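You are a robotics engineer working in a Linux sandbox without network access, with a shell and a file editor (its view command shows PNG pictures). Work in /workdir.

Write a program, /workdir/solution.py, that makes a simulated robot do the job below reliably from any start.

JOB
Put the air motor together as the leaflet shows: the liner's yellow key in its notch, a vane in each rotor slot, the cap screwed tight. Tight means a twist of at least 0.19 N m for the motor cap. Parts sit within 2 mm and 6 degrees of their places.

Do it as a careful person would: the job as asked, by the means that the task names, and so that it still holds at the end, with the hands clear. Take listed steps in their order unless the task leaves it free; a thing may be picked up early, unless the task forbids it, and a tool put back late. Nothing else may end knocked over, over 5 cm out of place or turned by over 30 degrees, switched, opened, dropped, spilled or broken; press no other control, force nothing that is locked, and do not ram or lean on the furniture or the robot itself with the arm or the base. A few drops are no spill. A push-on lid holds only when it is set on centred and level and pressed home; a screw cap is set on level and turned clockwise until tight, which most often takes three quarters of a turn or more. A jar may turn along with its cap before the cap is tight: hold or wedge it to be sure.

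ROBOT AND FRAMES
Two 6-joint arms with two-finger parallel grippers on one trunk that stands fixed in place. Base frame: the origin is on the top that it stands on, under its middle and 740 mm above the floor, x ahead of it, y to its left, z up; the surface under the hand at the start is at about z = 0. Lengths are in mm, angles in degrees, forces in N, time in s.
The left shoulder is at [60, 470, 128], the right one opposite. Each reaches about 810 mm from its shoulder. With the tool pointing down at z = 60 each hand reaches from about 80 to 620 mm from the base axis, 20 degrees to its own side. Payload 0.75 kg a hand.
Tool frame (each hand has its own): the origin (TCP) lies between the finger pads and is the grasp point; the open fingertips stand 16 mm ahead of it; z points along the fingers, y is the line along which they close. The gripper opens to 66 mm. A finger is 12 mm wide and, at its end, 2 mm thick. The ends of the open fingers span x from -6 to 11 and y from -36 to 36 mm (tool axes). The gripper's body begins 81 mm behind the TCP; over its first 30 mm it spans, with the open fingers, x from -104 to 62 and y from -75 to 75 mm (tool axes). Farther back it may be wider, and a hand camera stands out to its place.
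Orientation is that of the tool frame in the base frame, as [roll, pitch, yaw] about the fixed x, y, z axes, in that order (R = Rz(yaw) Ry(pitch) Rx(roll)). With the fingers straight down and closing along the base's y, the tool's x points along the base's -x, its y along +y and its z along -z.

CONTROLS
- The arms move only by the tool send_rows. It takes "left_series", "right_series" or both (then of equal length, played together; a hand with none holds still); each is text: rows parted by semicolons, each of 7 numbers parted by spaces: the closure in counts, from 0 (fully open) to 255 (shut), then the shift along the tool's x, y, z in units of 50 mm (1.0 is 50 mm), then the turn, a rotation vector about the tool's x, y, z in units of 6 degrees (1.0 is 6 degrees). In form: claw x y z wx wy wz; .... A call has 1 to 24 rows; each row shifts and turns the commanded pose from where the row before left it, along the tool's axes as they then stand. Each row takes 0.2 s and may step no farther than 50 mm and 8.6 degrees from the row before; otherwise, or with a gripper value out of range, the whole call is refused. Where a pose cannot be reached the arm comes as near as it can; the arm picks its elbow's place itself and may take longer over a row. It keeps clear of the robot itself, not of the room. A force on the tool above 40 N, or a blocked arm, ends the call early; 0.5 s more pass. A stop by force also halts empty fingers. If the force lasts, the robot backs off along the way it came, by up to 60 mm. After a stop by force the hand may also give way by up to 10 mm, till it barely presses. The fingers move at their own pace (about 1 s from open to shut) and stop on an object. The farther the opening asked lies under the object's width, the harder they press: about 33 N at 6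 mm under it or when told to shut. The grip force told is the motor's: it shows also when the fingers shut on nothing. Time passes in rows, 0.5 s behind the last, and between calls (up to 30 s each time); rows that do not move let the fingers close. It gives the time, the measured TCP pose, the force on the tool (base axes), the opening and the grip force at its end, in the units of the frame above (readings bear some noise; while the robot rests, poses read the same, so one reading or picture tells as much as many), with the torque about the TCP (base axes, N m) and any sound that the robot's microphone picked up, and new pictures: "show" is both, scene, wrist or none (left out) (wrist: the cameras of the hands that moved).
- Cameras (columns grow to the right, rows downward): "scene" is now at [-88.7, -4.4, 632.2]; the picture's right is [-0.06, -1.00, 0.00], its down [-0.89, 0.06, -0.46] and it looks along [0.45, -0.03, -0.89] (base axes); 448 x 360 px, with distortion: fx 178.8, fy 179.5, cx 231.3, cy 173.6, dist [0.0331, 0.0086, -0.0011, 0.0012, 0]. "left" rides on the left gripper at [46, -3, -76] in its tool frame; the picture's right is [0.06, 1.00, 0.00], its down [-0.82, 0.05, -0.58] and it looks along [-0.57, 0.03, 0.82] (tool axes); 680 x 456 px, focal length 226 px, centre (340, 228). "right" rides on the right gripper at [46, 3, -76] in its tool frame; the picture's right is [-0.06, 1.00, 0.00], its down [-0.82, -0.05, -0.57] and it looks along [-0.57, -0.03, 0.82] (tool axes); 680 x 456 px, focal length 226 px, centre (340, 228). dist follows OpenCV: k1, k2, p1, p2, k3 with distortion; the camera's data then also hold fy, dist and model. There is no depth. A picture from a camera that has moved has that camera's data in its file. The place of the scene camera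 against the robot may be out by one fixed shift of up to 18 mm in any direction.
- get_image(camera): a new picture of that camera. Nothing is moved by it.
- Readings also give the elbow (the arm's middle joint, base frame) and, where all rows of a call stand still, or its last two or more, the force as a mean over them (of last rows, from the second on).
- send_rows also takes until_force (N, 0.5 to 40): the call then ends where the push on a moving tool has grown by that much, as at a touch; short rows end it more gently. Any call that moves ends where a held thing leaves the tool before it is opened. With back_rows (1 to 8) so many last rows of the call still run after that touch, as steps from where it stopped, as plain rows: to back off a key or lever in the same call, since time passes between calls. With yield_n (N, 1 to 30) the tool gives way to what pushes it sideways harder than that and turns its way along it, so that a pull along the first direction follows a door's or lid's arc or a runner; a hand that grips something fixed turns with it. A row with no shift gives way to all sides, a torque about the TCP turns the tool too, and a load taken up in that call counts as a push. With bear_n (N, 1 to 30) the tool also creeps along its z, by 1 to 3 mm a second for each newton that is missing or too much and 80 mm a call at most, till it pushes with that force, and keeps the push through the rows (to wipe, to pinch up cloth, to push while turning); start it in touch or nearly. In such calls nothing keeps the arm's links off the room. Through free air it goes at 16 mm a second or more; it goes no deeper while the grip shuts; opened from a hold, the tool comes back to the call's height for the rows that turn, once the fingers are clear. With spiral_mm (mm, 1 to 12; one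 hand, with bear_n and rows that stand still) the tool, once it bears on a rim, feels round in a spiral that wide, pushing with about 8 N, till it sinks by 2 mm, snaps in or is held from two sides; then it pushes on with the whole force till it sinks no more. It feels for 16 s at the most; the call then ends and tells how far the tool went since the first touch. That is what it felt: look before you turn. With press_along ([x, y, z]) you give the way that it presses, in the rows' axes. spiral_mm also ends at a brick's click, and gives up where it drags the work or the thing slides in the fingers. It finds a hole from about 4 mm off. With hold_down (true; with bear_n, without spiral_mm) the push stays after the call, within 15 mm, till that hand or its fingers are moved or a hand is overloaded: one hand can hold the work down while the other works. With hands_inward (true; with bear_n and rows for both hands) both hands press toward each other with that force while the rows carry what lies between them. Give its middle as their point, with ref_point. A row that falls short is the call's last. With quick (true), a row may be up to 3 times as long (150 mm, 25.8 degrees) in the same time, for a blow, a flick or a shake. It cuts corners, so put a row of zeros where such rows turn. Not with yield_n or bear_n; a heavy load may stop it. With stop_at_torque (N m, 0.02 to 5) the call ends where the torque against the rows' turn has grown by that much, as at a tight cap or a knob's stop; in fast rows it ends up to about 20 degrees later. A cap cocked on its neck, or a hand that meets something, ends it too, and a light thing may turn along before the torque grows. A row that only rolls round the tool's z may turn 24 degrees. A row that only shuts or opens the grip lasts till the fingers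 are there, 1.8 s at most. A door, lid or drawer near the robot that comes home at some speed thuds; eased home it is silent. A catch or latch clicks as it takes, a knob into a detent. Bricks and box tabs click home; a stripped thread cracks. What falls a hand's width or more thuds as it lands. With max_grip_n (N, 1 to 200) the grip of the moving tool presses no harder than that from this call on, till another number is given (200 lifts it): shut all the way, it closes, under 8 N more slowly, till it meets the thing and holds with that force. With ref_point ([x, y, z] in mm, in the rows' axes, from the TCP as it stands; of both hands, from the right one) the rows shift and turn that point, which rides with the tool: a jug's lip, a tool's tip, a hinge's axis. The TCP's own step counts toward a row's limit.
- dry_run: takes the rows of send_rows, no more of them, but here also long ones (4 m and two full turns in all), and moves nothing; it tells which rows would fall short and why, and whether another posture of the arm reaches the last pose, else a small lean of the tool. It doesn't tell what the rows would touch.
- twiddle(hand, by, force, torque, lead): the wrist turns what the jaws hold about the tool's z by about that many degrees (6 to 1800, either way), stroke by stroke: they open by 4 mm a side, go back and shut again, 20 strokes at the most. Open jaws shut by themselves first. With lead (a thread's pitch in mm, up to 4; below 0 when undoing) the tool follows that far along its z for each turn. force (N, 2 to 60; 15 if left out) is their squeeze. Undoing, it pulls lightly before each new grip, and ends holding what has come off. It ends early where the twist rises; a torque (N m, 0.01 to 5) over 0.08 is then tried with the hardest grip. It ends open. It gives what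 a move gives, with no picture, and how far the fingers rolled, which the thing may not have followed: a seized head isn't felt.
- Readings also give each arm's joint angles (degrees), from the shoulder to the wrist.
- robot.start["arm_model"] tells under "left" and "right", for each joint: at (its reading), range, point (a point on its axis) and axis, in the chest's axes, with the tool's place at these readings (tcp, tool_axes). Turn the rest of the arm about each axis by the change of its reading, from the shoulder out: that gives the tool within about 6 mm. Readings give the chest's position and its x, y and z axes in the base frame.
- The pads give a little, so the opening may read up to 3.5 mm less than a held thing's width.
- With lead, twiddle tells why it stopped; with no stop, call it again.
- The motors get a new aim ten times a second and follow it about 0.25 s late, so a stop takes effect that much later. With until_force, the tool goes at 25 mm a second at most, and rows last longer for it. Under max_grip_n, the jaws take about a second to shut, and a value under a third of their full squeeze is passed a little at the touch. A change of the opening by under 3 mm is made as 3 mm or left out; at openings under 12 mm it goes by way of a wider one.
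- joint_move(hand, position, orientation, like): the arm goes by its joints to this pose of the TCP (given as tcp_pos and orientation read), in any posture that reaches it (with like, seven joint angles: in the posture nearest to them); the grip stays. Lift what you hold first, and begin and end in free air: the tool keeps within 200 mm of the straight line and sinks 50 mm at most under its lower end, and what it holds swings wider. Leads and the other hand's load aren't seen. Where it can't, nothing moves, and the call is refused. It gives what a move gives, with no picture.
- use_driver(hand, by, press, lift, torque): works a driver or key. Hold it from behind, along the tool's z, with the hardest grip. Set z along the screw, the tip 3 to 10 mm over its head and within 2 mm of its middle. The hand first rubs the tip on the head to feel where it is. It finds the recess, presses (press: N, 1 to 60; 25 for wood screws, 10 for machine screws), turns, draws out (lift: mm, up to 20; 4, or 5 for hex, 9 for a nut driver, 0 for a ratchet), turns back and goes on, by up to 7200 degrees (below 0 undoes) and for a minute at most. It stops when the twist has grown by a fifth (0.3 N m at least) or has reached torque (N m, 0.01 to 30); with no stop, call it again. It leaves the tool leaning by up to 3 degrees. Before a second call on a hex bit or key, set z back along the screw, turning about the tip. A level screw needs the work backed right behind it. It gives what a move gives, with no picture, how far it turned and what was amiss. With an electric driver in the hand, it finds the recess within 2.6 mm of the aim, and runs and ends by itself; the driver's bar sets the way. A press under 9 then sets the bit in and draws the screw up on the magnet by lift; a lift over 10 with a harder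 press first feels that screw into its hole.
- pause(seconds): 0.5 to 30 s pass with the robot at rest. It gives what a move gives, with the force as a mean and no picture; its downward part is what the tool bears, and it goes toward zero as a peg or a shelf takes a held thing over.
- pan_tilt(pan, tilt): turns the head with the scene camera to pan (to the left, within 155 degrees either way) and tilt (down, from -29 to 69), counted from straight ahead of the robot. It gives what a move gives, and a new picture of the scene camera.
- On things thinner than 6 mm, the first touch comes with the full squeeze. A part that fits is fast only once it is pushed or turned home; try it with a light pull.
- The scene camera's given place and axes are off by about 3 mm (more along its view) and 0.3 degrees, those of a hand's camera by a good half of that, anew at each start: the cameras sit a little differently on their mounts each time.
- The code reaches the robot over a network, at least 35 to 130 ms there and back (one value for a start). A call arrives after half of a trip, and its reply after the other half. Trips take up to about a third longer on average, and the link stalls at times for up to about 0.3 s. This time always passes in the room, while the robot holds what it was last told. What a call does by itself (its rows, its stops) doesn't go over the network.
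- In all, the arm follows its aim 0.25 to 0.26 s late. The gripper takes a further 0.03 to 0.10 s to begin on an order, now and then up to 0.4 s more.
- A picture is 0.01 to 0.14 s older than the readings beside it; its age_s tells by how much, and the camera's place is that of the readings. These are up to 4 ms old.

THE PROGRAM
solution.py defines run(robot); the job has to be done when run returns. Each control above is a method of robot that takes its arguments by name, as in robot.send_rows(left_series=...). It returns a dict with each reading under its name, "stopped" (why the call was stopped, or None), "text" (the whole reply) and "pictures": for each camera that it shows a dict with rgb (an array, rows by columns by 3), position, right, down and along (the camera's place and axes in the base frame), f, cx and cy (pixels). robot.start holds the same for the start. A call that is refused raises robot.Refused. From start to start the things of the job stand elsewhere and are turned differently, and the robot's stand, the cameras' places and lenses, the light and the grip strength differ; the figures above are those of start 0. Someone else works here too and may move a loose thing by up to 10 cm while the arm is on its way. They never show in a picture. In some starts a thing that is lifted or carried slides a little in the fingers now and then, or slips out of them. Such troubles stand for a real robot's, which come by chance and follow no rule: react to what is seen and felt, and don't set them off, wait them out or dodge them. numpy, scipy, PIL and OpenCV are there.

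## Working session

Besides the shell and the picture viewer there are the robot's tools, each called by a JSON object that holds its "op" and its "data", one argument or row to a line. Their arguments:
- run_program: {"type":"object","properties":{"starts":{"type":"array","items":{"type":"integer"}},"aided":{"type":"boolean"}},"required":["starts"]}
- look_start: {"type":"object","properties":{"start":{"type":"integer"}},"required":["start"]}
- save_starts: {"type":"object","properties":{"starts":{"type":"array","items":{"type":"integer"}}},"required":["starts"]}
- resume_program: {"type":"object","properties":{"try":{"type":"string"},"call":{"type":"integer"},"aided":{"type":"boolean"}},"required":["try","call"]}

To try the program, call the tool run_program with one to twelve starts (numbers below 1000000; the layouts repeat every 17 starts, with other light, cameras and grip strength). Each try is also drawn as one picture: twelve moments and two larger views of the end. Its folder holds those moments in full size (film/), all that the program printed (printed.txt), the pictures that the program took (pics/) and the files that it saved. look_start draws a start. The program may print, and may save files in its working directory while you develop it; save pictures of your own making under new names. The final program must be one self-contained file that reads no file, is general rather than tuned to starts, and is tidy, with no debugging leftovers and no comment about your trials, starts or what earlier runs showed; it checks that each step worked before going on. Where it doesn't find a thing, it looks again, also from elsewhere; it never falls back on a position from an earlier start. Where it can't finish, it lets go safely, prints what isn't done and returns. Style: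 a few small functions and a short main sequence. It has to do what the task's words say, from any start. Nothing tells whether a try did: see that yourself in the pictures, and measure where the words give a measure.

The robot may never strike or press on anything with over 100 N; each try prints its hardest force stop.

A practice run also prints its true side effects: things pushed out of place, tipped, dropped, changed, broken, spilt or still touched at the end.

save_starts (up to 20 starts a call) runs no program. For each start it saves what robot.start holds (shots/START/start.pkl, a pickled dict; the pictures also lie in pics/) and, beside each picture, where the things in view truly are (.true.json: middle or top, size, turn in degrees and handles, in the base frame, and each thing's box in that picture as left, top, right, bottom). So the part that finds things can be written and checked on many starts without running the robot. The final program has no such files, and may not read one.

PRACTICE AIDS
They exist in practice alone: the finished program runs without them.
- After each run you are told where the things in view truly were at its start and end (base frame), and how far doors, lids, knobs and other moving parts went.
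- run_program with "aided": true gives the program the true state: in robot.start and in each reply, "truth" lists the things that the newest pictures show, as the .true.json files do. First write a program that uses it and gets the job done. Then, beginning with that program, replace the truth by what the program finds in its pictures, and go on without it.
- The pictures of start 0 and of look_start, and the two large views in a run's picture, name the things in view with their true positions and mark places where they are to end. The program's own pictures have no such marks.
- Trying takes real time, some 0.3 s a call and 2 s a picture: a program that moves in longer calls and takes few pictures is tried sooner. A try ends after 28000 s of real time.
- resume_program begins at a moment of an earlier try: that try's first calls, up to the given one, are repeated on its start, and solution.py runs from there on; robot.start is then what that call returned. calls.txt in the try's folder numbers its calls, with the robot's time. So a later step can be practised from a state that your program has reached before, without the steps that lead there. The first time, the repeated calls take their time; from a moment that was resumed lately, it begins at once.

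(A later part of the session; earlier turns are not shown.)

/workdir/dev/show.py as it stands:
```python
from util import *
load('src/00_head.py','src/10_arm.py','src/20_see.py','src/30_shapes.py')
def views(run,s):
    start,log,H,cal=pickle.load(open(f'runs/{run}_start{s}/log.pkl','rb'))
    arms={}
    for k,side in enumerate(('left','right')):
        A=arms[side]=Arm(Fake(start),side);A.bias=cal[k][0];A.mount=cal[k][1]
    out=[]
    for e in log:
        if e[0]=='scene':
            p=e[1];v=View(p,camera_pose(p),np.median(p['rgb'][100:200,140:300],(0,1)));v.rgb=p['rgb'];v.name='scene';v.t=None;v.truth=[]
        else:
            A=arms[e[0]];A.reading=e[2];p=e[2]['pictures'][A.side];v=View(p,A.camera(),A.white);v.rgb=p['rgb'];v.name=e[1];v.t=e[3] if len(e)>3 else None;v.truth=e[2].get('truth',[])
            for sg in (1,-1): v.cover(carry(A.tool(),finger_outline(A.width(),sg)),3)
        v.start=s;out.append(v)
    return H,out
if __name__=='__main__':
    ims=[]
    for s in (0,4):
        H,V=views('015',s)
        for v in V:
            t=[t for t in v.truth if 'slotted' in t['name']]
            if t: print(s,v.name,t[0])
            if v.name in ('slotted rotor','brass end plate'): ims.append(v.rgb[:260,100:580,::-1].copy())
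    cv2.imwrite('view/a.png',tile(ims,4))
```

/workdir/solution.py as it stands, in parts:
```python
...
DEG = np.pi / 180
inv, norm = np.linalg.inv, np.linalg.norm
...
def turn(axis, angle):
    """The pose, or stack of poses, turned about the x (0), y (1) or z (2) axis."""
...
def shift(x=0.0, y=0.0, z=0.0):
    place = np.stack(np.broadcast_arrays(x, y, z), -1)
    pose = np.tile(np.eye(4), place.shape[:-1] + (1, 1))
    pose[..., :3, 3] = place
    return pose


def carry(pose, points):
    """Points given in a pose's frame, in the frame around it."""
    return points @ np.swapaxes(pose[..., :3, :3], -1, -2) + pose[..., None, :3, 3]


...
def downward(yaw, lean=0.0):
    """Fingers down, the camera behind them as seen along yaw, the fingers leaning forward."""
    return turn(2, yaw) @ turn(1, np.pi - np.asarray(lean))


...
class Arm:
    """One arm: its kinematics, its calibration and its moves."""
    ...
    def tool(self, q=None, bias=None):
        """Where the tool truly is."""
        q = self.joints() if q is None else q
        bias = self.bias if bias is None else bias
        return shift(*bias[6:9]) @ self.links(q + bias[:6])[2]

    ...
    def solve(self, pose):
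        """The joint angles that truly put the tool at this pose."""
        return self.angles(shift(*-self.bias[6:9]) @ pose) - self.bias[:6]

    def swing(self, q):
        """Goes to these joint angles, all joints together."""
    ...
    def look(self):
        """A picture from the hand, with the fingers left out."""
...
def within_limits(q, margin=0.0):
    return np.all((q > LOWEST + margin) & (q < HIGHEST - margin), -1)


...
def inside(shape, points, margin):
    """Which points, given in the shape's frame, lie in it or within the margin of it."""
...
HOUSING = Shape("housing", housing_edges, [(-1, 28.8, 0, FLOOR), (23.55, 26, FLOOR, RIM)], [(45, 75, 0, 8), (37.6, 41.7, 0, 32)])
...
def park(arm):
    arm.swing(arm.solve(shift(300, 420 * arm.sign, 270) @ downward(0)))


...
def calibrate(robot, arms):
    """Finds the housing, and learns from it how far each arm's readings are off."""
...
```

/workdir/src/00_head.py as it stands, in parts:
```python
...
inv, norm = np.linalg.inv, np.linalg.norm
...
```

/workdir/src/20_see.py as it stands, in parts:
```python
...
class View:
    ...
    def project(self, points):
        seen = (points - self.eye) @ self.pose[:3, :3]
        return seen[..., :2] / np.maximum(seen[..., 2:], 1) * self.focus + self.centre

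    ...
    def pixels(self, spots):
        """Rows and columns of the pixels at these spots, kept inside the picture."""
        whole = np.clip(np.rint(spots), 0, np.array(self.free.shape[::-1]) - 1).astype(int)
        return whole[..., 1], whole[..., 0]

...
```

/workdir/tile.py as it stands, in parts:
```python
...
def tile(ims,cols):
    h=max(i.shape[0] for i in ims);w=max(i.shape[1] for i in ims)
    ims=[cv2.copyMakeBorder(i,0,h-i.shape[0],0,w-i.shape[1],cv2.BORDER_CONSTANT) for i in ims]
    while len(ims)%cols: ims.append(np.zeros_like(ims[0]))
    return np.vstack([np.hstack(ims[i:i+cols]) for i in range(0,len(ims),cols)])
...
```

View /workdir/view/a.png

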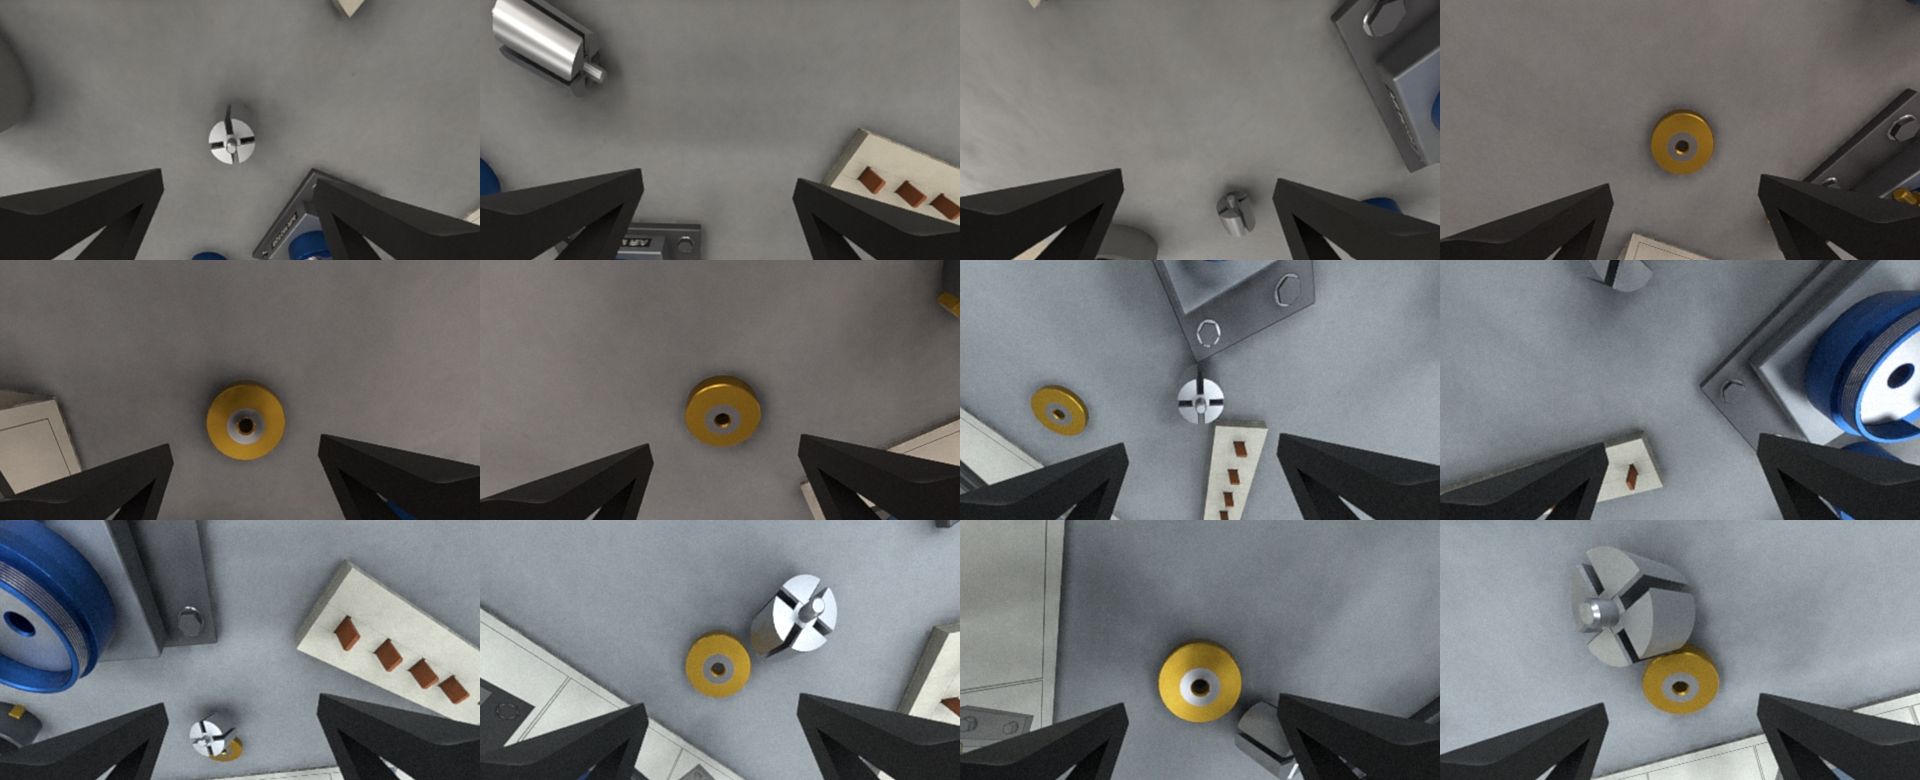

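```bash
cd /workdir; cat > dev/z.py <<'EOF'
from show import *
import sys
name=sys.argv[1];key={'slotted rotor':'slotted rotor'}.get(name,name);ims=[];R=int(sys.argv[2]);n=int(sys.argv[3])
C=[]
for s in (0,1,2,4,9,16):
    H,V=views('015',s)
    for v in V:
        for t in v.truth:
            if t['name']==name:
                c=np.array(t['centre'],float);d=norm(c-v.eye);p=v.project(c[None])[0]
                if 40<p[0]<640 and 30<p[1]<300 and v.free[v.pixels(p)]: C.append((d,s,v,p,t))
C.sort(key=lambda c:c[0])
for d,s,v,p,t in C[:n]:
    r=R*226/d*1.15;k=380/(2*r)
    M=np.array([[-k,0,190+k*p[0]],[0,-k,190+k*p[1]]]);im=cv2.warpAffine(v.rgb[...,::-1],M,(380,380),flags=cv2.INTER_CUBIC)
    im=(255*(im/255.)**.75).astype(np.uint8);cv2.putText(im,f"{s} d{d:.0f} y{t['yaw']} t{t['tilt']}",(4,14),0,.5,(0,255,255),1);ims.append(im)
cv2.imwrite('view/a.png',tile(ims,5))
EOF
python3 dev/z.py 'slotted rotor' 40 20
```

```text
(no output)
```

View /workdir/view/a.png

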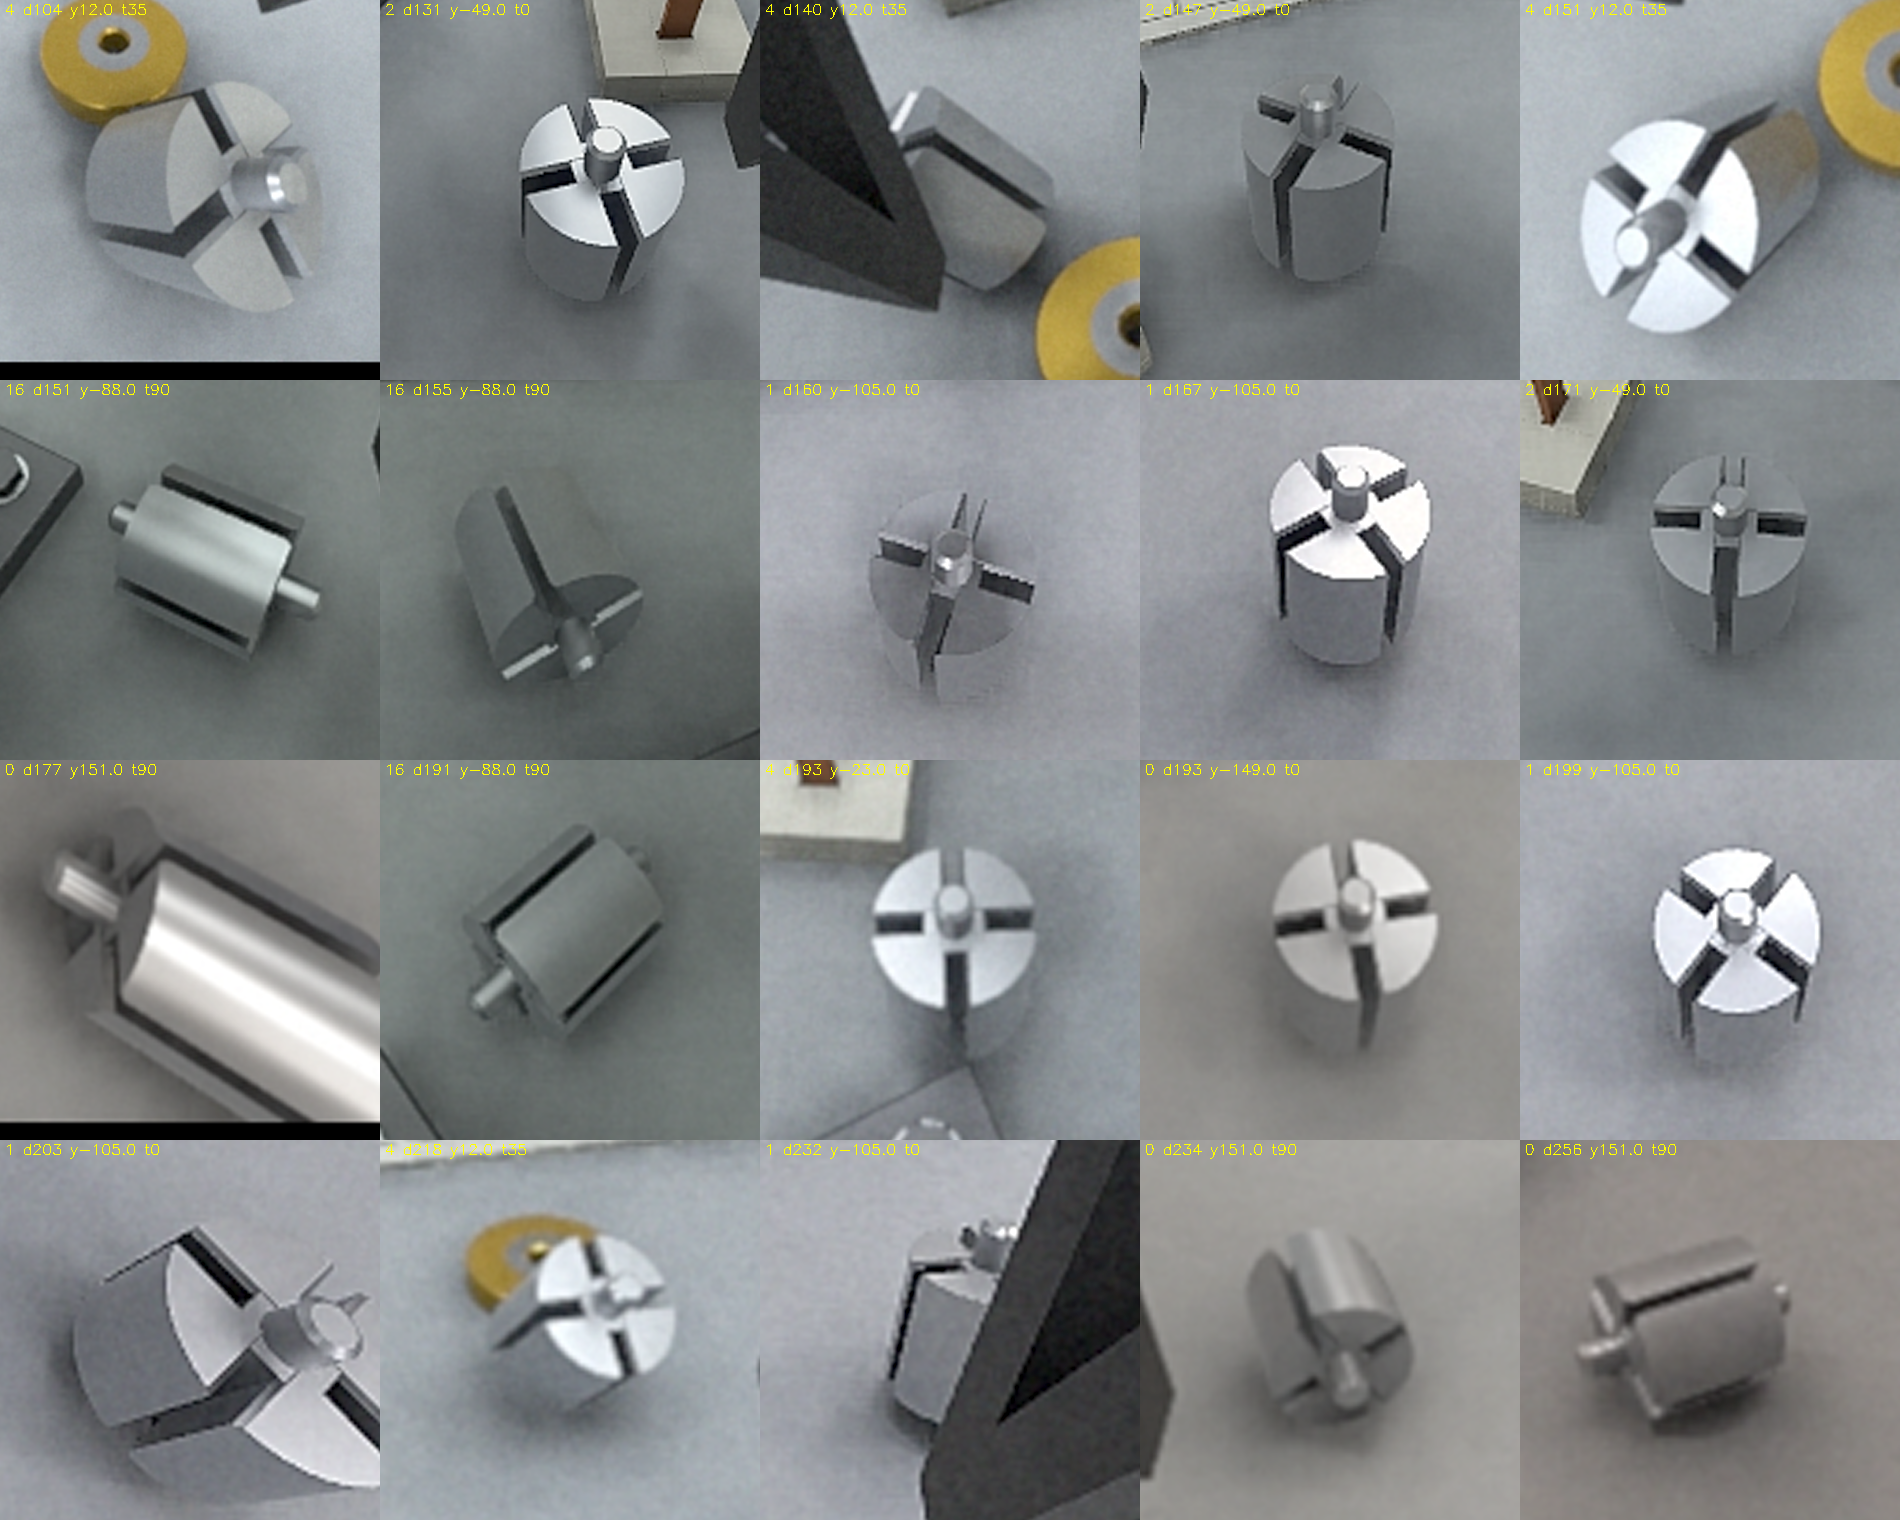

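```bash
cd /workdir; cat > dev/t4.py <<'EOF'
import pickle,time
np.set_printoptions(precision=2,suppress=True,linewidth=200)
def run(robot):
    arms=[Arm(robot,s) for s in ('left','right')];log=[]
    H=calibrate(robot,arms)
    r=robot.get_image(camera='scene');log.append(('scene',r['pictures']['scene']))
    T={t['name']:t for t in r['truth']}
    name='slotted rotor'
    for A in arms:
        for x in (400,270,140):
            if name in T: break
            A.swing(A.solve(shift(x,230*A.sign,290)@downward(0)));A.look();T.update({t['name']:t for t in A.reading['truth']})
        park(A)
    A=arms[int(T[name]['centre'][1]<0)]
    for yaw,lean,d,off in [(0,0,70,0),(0,0,55,0)]+[(y,l,d,o) for y in (0,45,90,135,180,-135,-90,-45) for l,d,o in ((25,50,0),(0,45,-45))]:
        t=T[name];c=np.array(t['centre'])
        az=np.arctan2(*(c[:2]-A.shoulder[:2])[::-1])
        q=A.solve(shift(c[0],c[1],35)@turn(2,az)@turn(1,-np.arange(0,30,5)*DEG)@downward(yaw*DEG,lean*DEG)@shift(x=-off,z=-d))
        if not within_limits(q).any(): continue
        q=q[within_limits(q)][0]
        up=A.solve(shift(z=70)@A.tool(q))
        if not within_limits(up): continue
        A.swing(up);A.swing(q);A.look();T.update({t['name']:t for t in A.reading['truth']});log.append((A.side,name,A.reading,T[name]));A.swing(up)
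    pickle.dump((robot.start,log,H,[(A.bias,A.mount) for A in arms]),open('log.pkl','wb'))
EOF
cat src/*.py dev/t4.py > solution.py; sed -i "s/for s in (0,1,2,4,9,16):/for run,s in [a.split(':') for a in sys.argv[4:]]:/; s/views('015',s)/views(run,s)/" dev/z.py
```

```text
(no output)
```

{"op": "run_program", "data": {
  "starts": [0,33],
  "aided": true
}}

```text
start 0: the program ran to its end; ended at 125 s after 96 calls; force stops 0; side effects: none; picture: runs/016_start0/film.png
truly, at the start (base frame, mm): slotted rotor middle [211.0, 37.0, 27.0], turned -149.0 degrees; rotor vane middle [266.0, 253.0, 21.0], turned -17.0 degrees; rotor vane middle [256.0, 219.0, 21.0], turned -17.0 degrees; rotor vane middle [246.0, 184.0, 21.0], turned -17.0 degrees; rotor vane middle [235.0, 150.0, 21.0], turned -17.0 degrees; cylinder liner middle [414.0, -102.0, 17.0], turned 23.0 degrees; brass end plate middle [405.0, -232.0, 5.0], turned 168.0 degrees; motor cap middle [252.0, -175.0, 22.0], turned 152.0 degrees; vane block middle [261.0, 234.0, 8.0], turned -107.0 degrees; leaflet middle [602.0, -15.0, 133.0], turned -88.0 degrees
truly, at the end (base frame, mm): slotted rotor middle [211.0, 37.0, 27.0], turned -149.0 degrees; rotor vane middle [235.0, 150.0, 21.0], turned -17.0 degrees; cylinder liner middle [414.0, -102.0, 17.0], turned 23.0 degrees; brass end plate middle [405.0, -232.0, 5.0], turned 168.0 degrees; motor cap middle [252.0, -175.0, 22.0], turned 152.0 degrees; vane block middle [261.0, 234.0, 8.0], turned -107.0 degrees; leaflet middle [602.0, -15.0, 133.0], turned -88.0 degrees

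start 33: the program ran to its end; ended at 102 s after 80 calls; force stops 0; side effects: none; picture: runs/016_start33/film.png
truly, at the start (base frame, mm): slotted rotor middle [385.0, -35.0, 17.0], turned -88.0 degrees; rotor vane middle [336.0, 177.0, 21.0], turned -24.0 degrees; rotor vane middle [321.0, 144.0, 21.0], turned -24.0 degrees; rotor vane middle [307.0, 111.0, 21.0], turned -24.0 degrees; rotor vane middle [292.0, 78.0, 21.0], turned -24.0 degrees; cylinder liner middle [282.0, -226.0, 17.0], turned -107.0 degrees; brass end plate middle [169.0, -65.0, 5.0], turned -60.0 degrees; motor cap middle [298.0, -349.0, 22.0], turned 172.0 degrees; vane block middle [328.0, 159.0, 8.0], turned -114.0 degrees; leaflet middle [559.0, -133.0, 133.0], turned -106.0 degrees; notebook middle [625.0, 380.0, 7.0], turned -84.0 degrees
truly, at the end (base frame, mm): slotted rotor middle [385.0, -35.0, 17.0], turned -88.0 degrees; rotor vane middle [336.0, 177.0, 21.0], turned -24.0 degrees; rotor vane middle [321.0, 144.0, 21.0], turned -24.0 degrees; rotor vane middle [307.0, 111.0, 21.0], turned -24.0 degrees; rotor vane middle [292.0, 78.0, 21.0], turned -24.0 degrees; cylinder liner middle [282.0, -226.0, 17.0], turned -107.0 degrees; brass end plate middle [169.0, -65.0, 5.0], turned -60.0 degrees; motor cap middle [298.0, -349.0, 22.0], turned 172.0 degrees; leaflet middle [559.0, -133.0, 133.0], turned -106.0 degrees; vane block middle [328.0, 159.0, 8.0], turned -114.0 degrees; notebook middle [625.0, 380.0, 7.0], turned -84.0 degrees
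```

```bash
cd /workdir; python3 dev/z.py 'slotted rotor' 36 15 016:33
```

```text
(no output)
```

View /workdir/view/a.png

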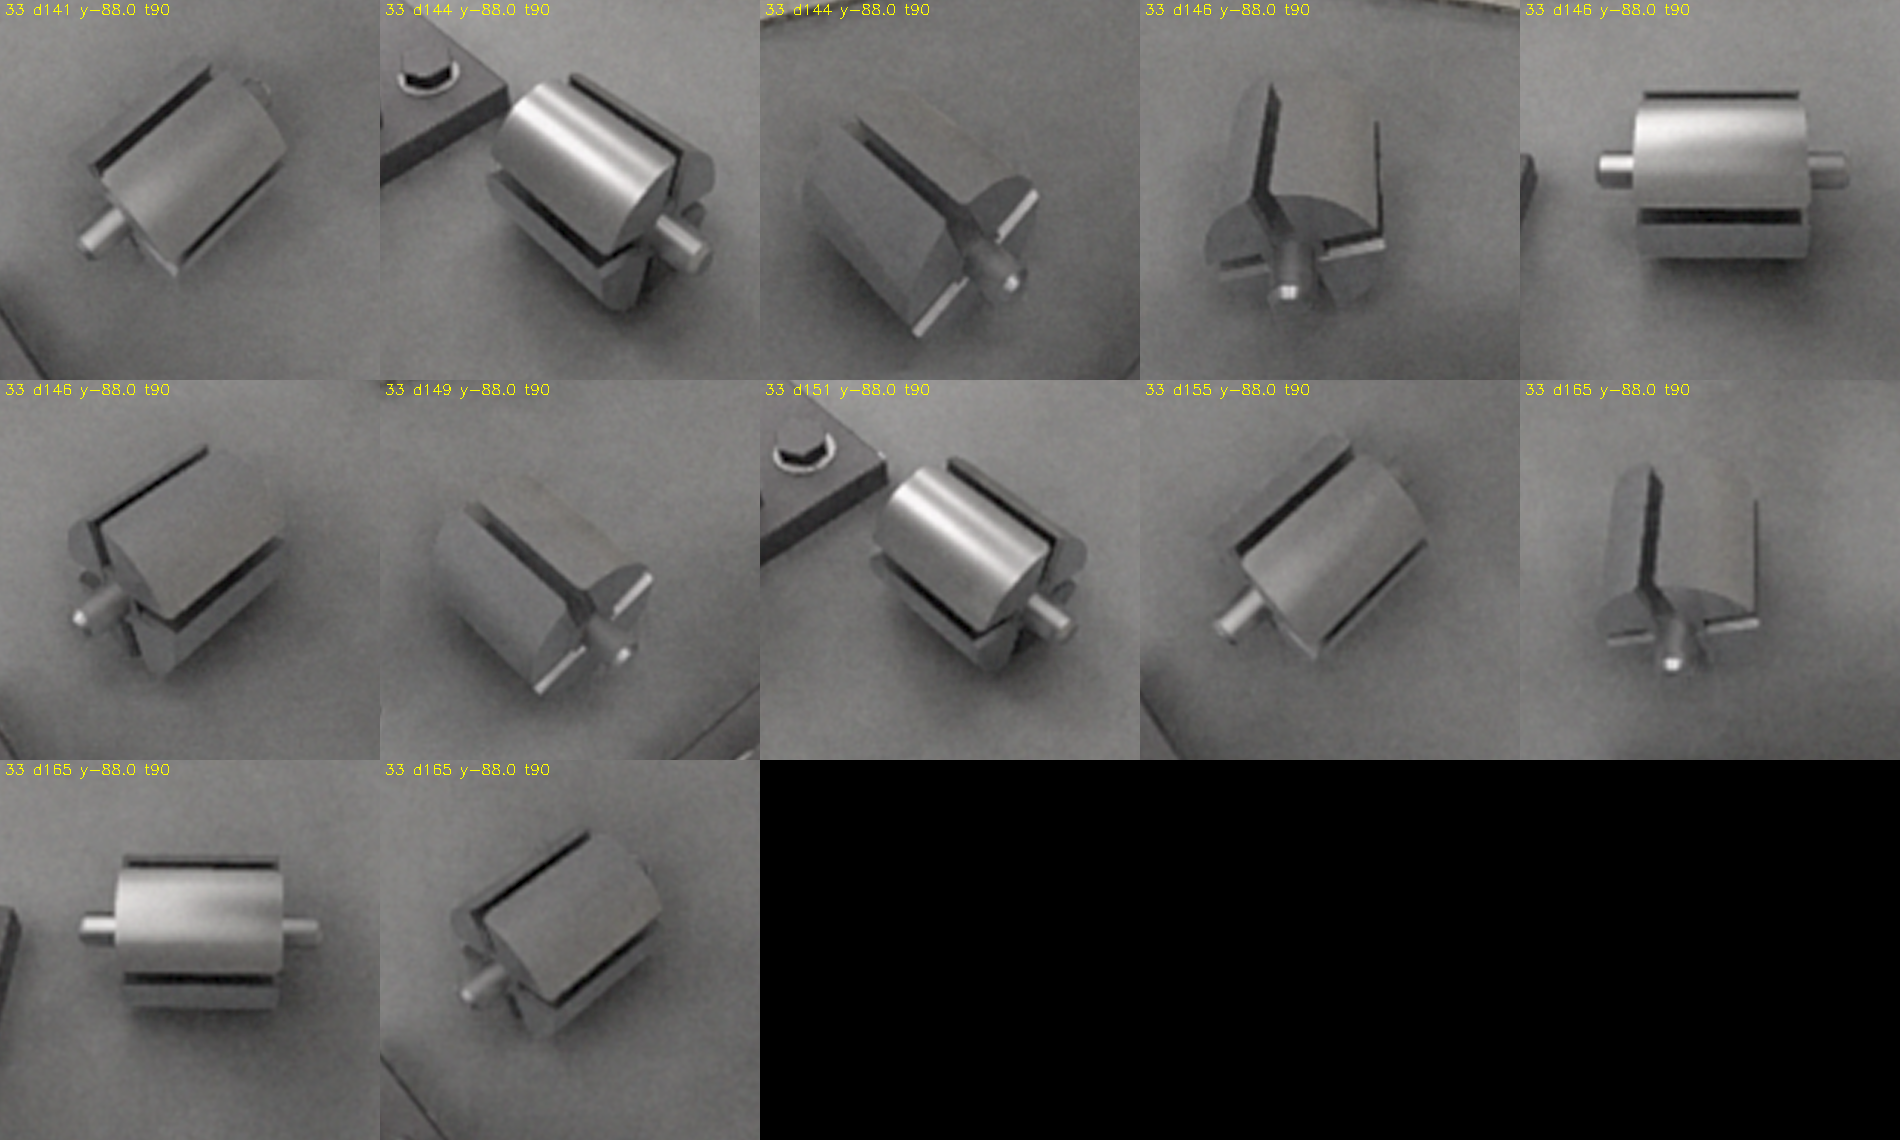

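```bash
cd /workdir; cat > dev/t4.py <<'EOF'
import pickle,time
np.set_printoptions(precision=2,suppress=True,linewidth=200)
def run(robot):
    arms=[Arm(robot,s) for s in ('left','right')];log=[]
    H=calibrate(robot,arms)
    r=robot.get_image(camera='scene');log.append(('scene',r['pictures']['scene']))
    T={t['name']:t for t in r['truth']}
    name='slotted rotor'
    T.setdefault(name,dict(name=name,centre=[385,-35,17]))
    for A in arms:
      for yaw,lean,d,off in [(y,l,d,o) for y in (0,-30,30,-60,60) for l,d,o in ((30,30,0),(5,20,0))]:
        t=T[name];c=np.array(t['centre'])
        az=np.arctan2(*(c[:2]-A.shoulder[:2])[::-1])
        q=A.solve(shift(c[0],c[1],40)@turn(2,az)@turn(1,-np.arange(0,40,5)*DEG)@downward(yaw*DEG,lean*DEG)@shift(x=-off,z=-d))
        if not within_limits(q).any(): continue
        q=q[within_limits(q)][0]
        up=A.solve(shift(z=70)@A.tool(q)@shift(z=-30))
        if not within_limits(up): continue
        box=carry(A.tool(q),np.array([(x,y,-81) for x in np.linspace(-104,62,8) for y in np.linspace(-75,75,8)]))
        if inside(HOUSING,carry(inv(H),box),15).any() or box[:,2].min()<50: continue
        A.swing(up);A.swing(q);A.look();T.update({t['name']:t for t in A.reading['truth']});log.append((A.side,name,A.reading,T[name]));A.swing(up)
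      park(A)
    pickle.dump((robot.start,log,H,[(A.bias,A.mount) for A in arms]),open('log.pkl','wb'))
EOF
cat src/*.py dev/t4.py > solution.py
```

```text
(no output)
```

{"op": "run_program", "data": {
  "starts": [50],
  "aided": true
}}

```text
start 50: the program ran to its end; ended at 124 s after 92 calls; force stops 0; side effects: none; picture: runs/017_start50/film.png
truly, at the start (base frame, mm): slotted rotor middle [385.0, -35.0, 17.0], turned -88.0 degrees; rotor vane middle [336.0, 177.0, 21.0], turned -24.0 degrees; rotor vane middle [321.0, 144.0, 21.0], turned -24.0 degrees; rotor vane middle [307.0, 111.0, 21.0], turned -24.0 degrees; rotor vane middle [292.0, 78.0, 21.0], turned -24.0 degrees; cylinder liner middle [282.0, -226.0, 17.0], turned -107.0 degrees; brass end plate middle [169.0, -65.0, 5.0], turned -60.0 degrees; motor cap middle [298.0, -349.0, 22.0], turned 172.0 degrees; vane block middle [328.0, 159.0, 8.0], turned -114.0 degrees; leaflet middle [559.0, -133.0, 133.0], turned -106.0 degrees; notebook middle [625.0, 380.0, 7.0], turned -84.0 degrees
truly, at the end (base frame, mm): slotted rotor middle [385.0, -35.0, 17.0], turned -88.0 degrees; cylinder liner middle [282.0, -226.0, 17.0], turned -107.0 degrees; brass end plate middle [169.0, -65.0, 5.0], turned -60.0 degrees; motor cap middle [298.0, -349.0, 22.0], turned 172.0 degrees; vane block middle [328.0, 159.0, 8.0], turned -114.0 degrees; notebook middle [625.0, 380.0, 7.0], turned -84.0 degrees; leaflet middle [559.0, -133.0, 133.0], turned -106.0 degrees
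```

```bash
cd /workdir; python3 dev/z.py 'slotted rotor' 32 15 017:50
```

```text
(no output)
```

View /workdir/view/a.png

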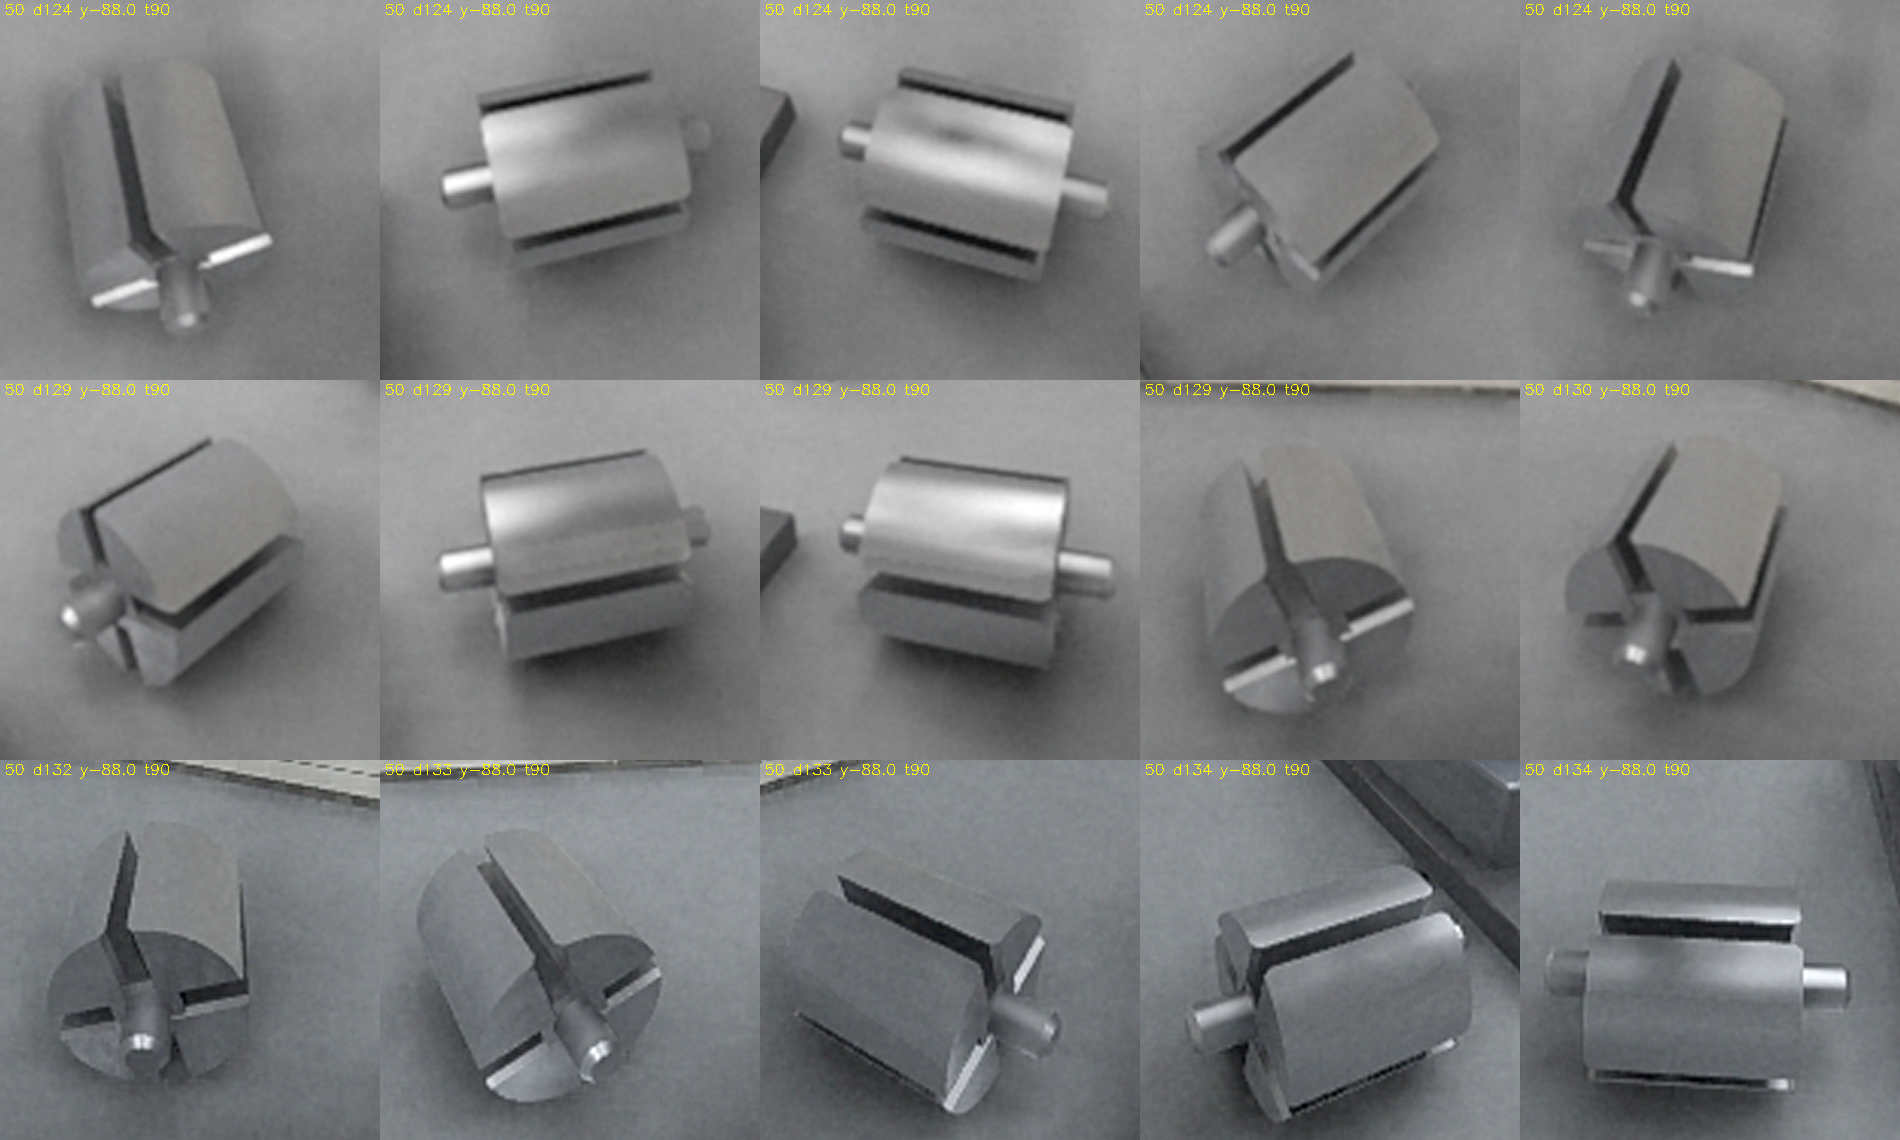

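```bash
cd /workdir; A="015:0 015:1 015:2 015:4 015:9 015:16"; python3 dev/z.py 'cylinder liner' 38 15 $A; cp view/a.png view/b.png; python3 dev/z.py 'rotor vane' 22 15 $A
```

```text
(no output)
```

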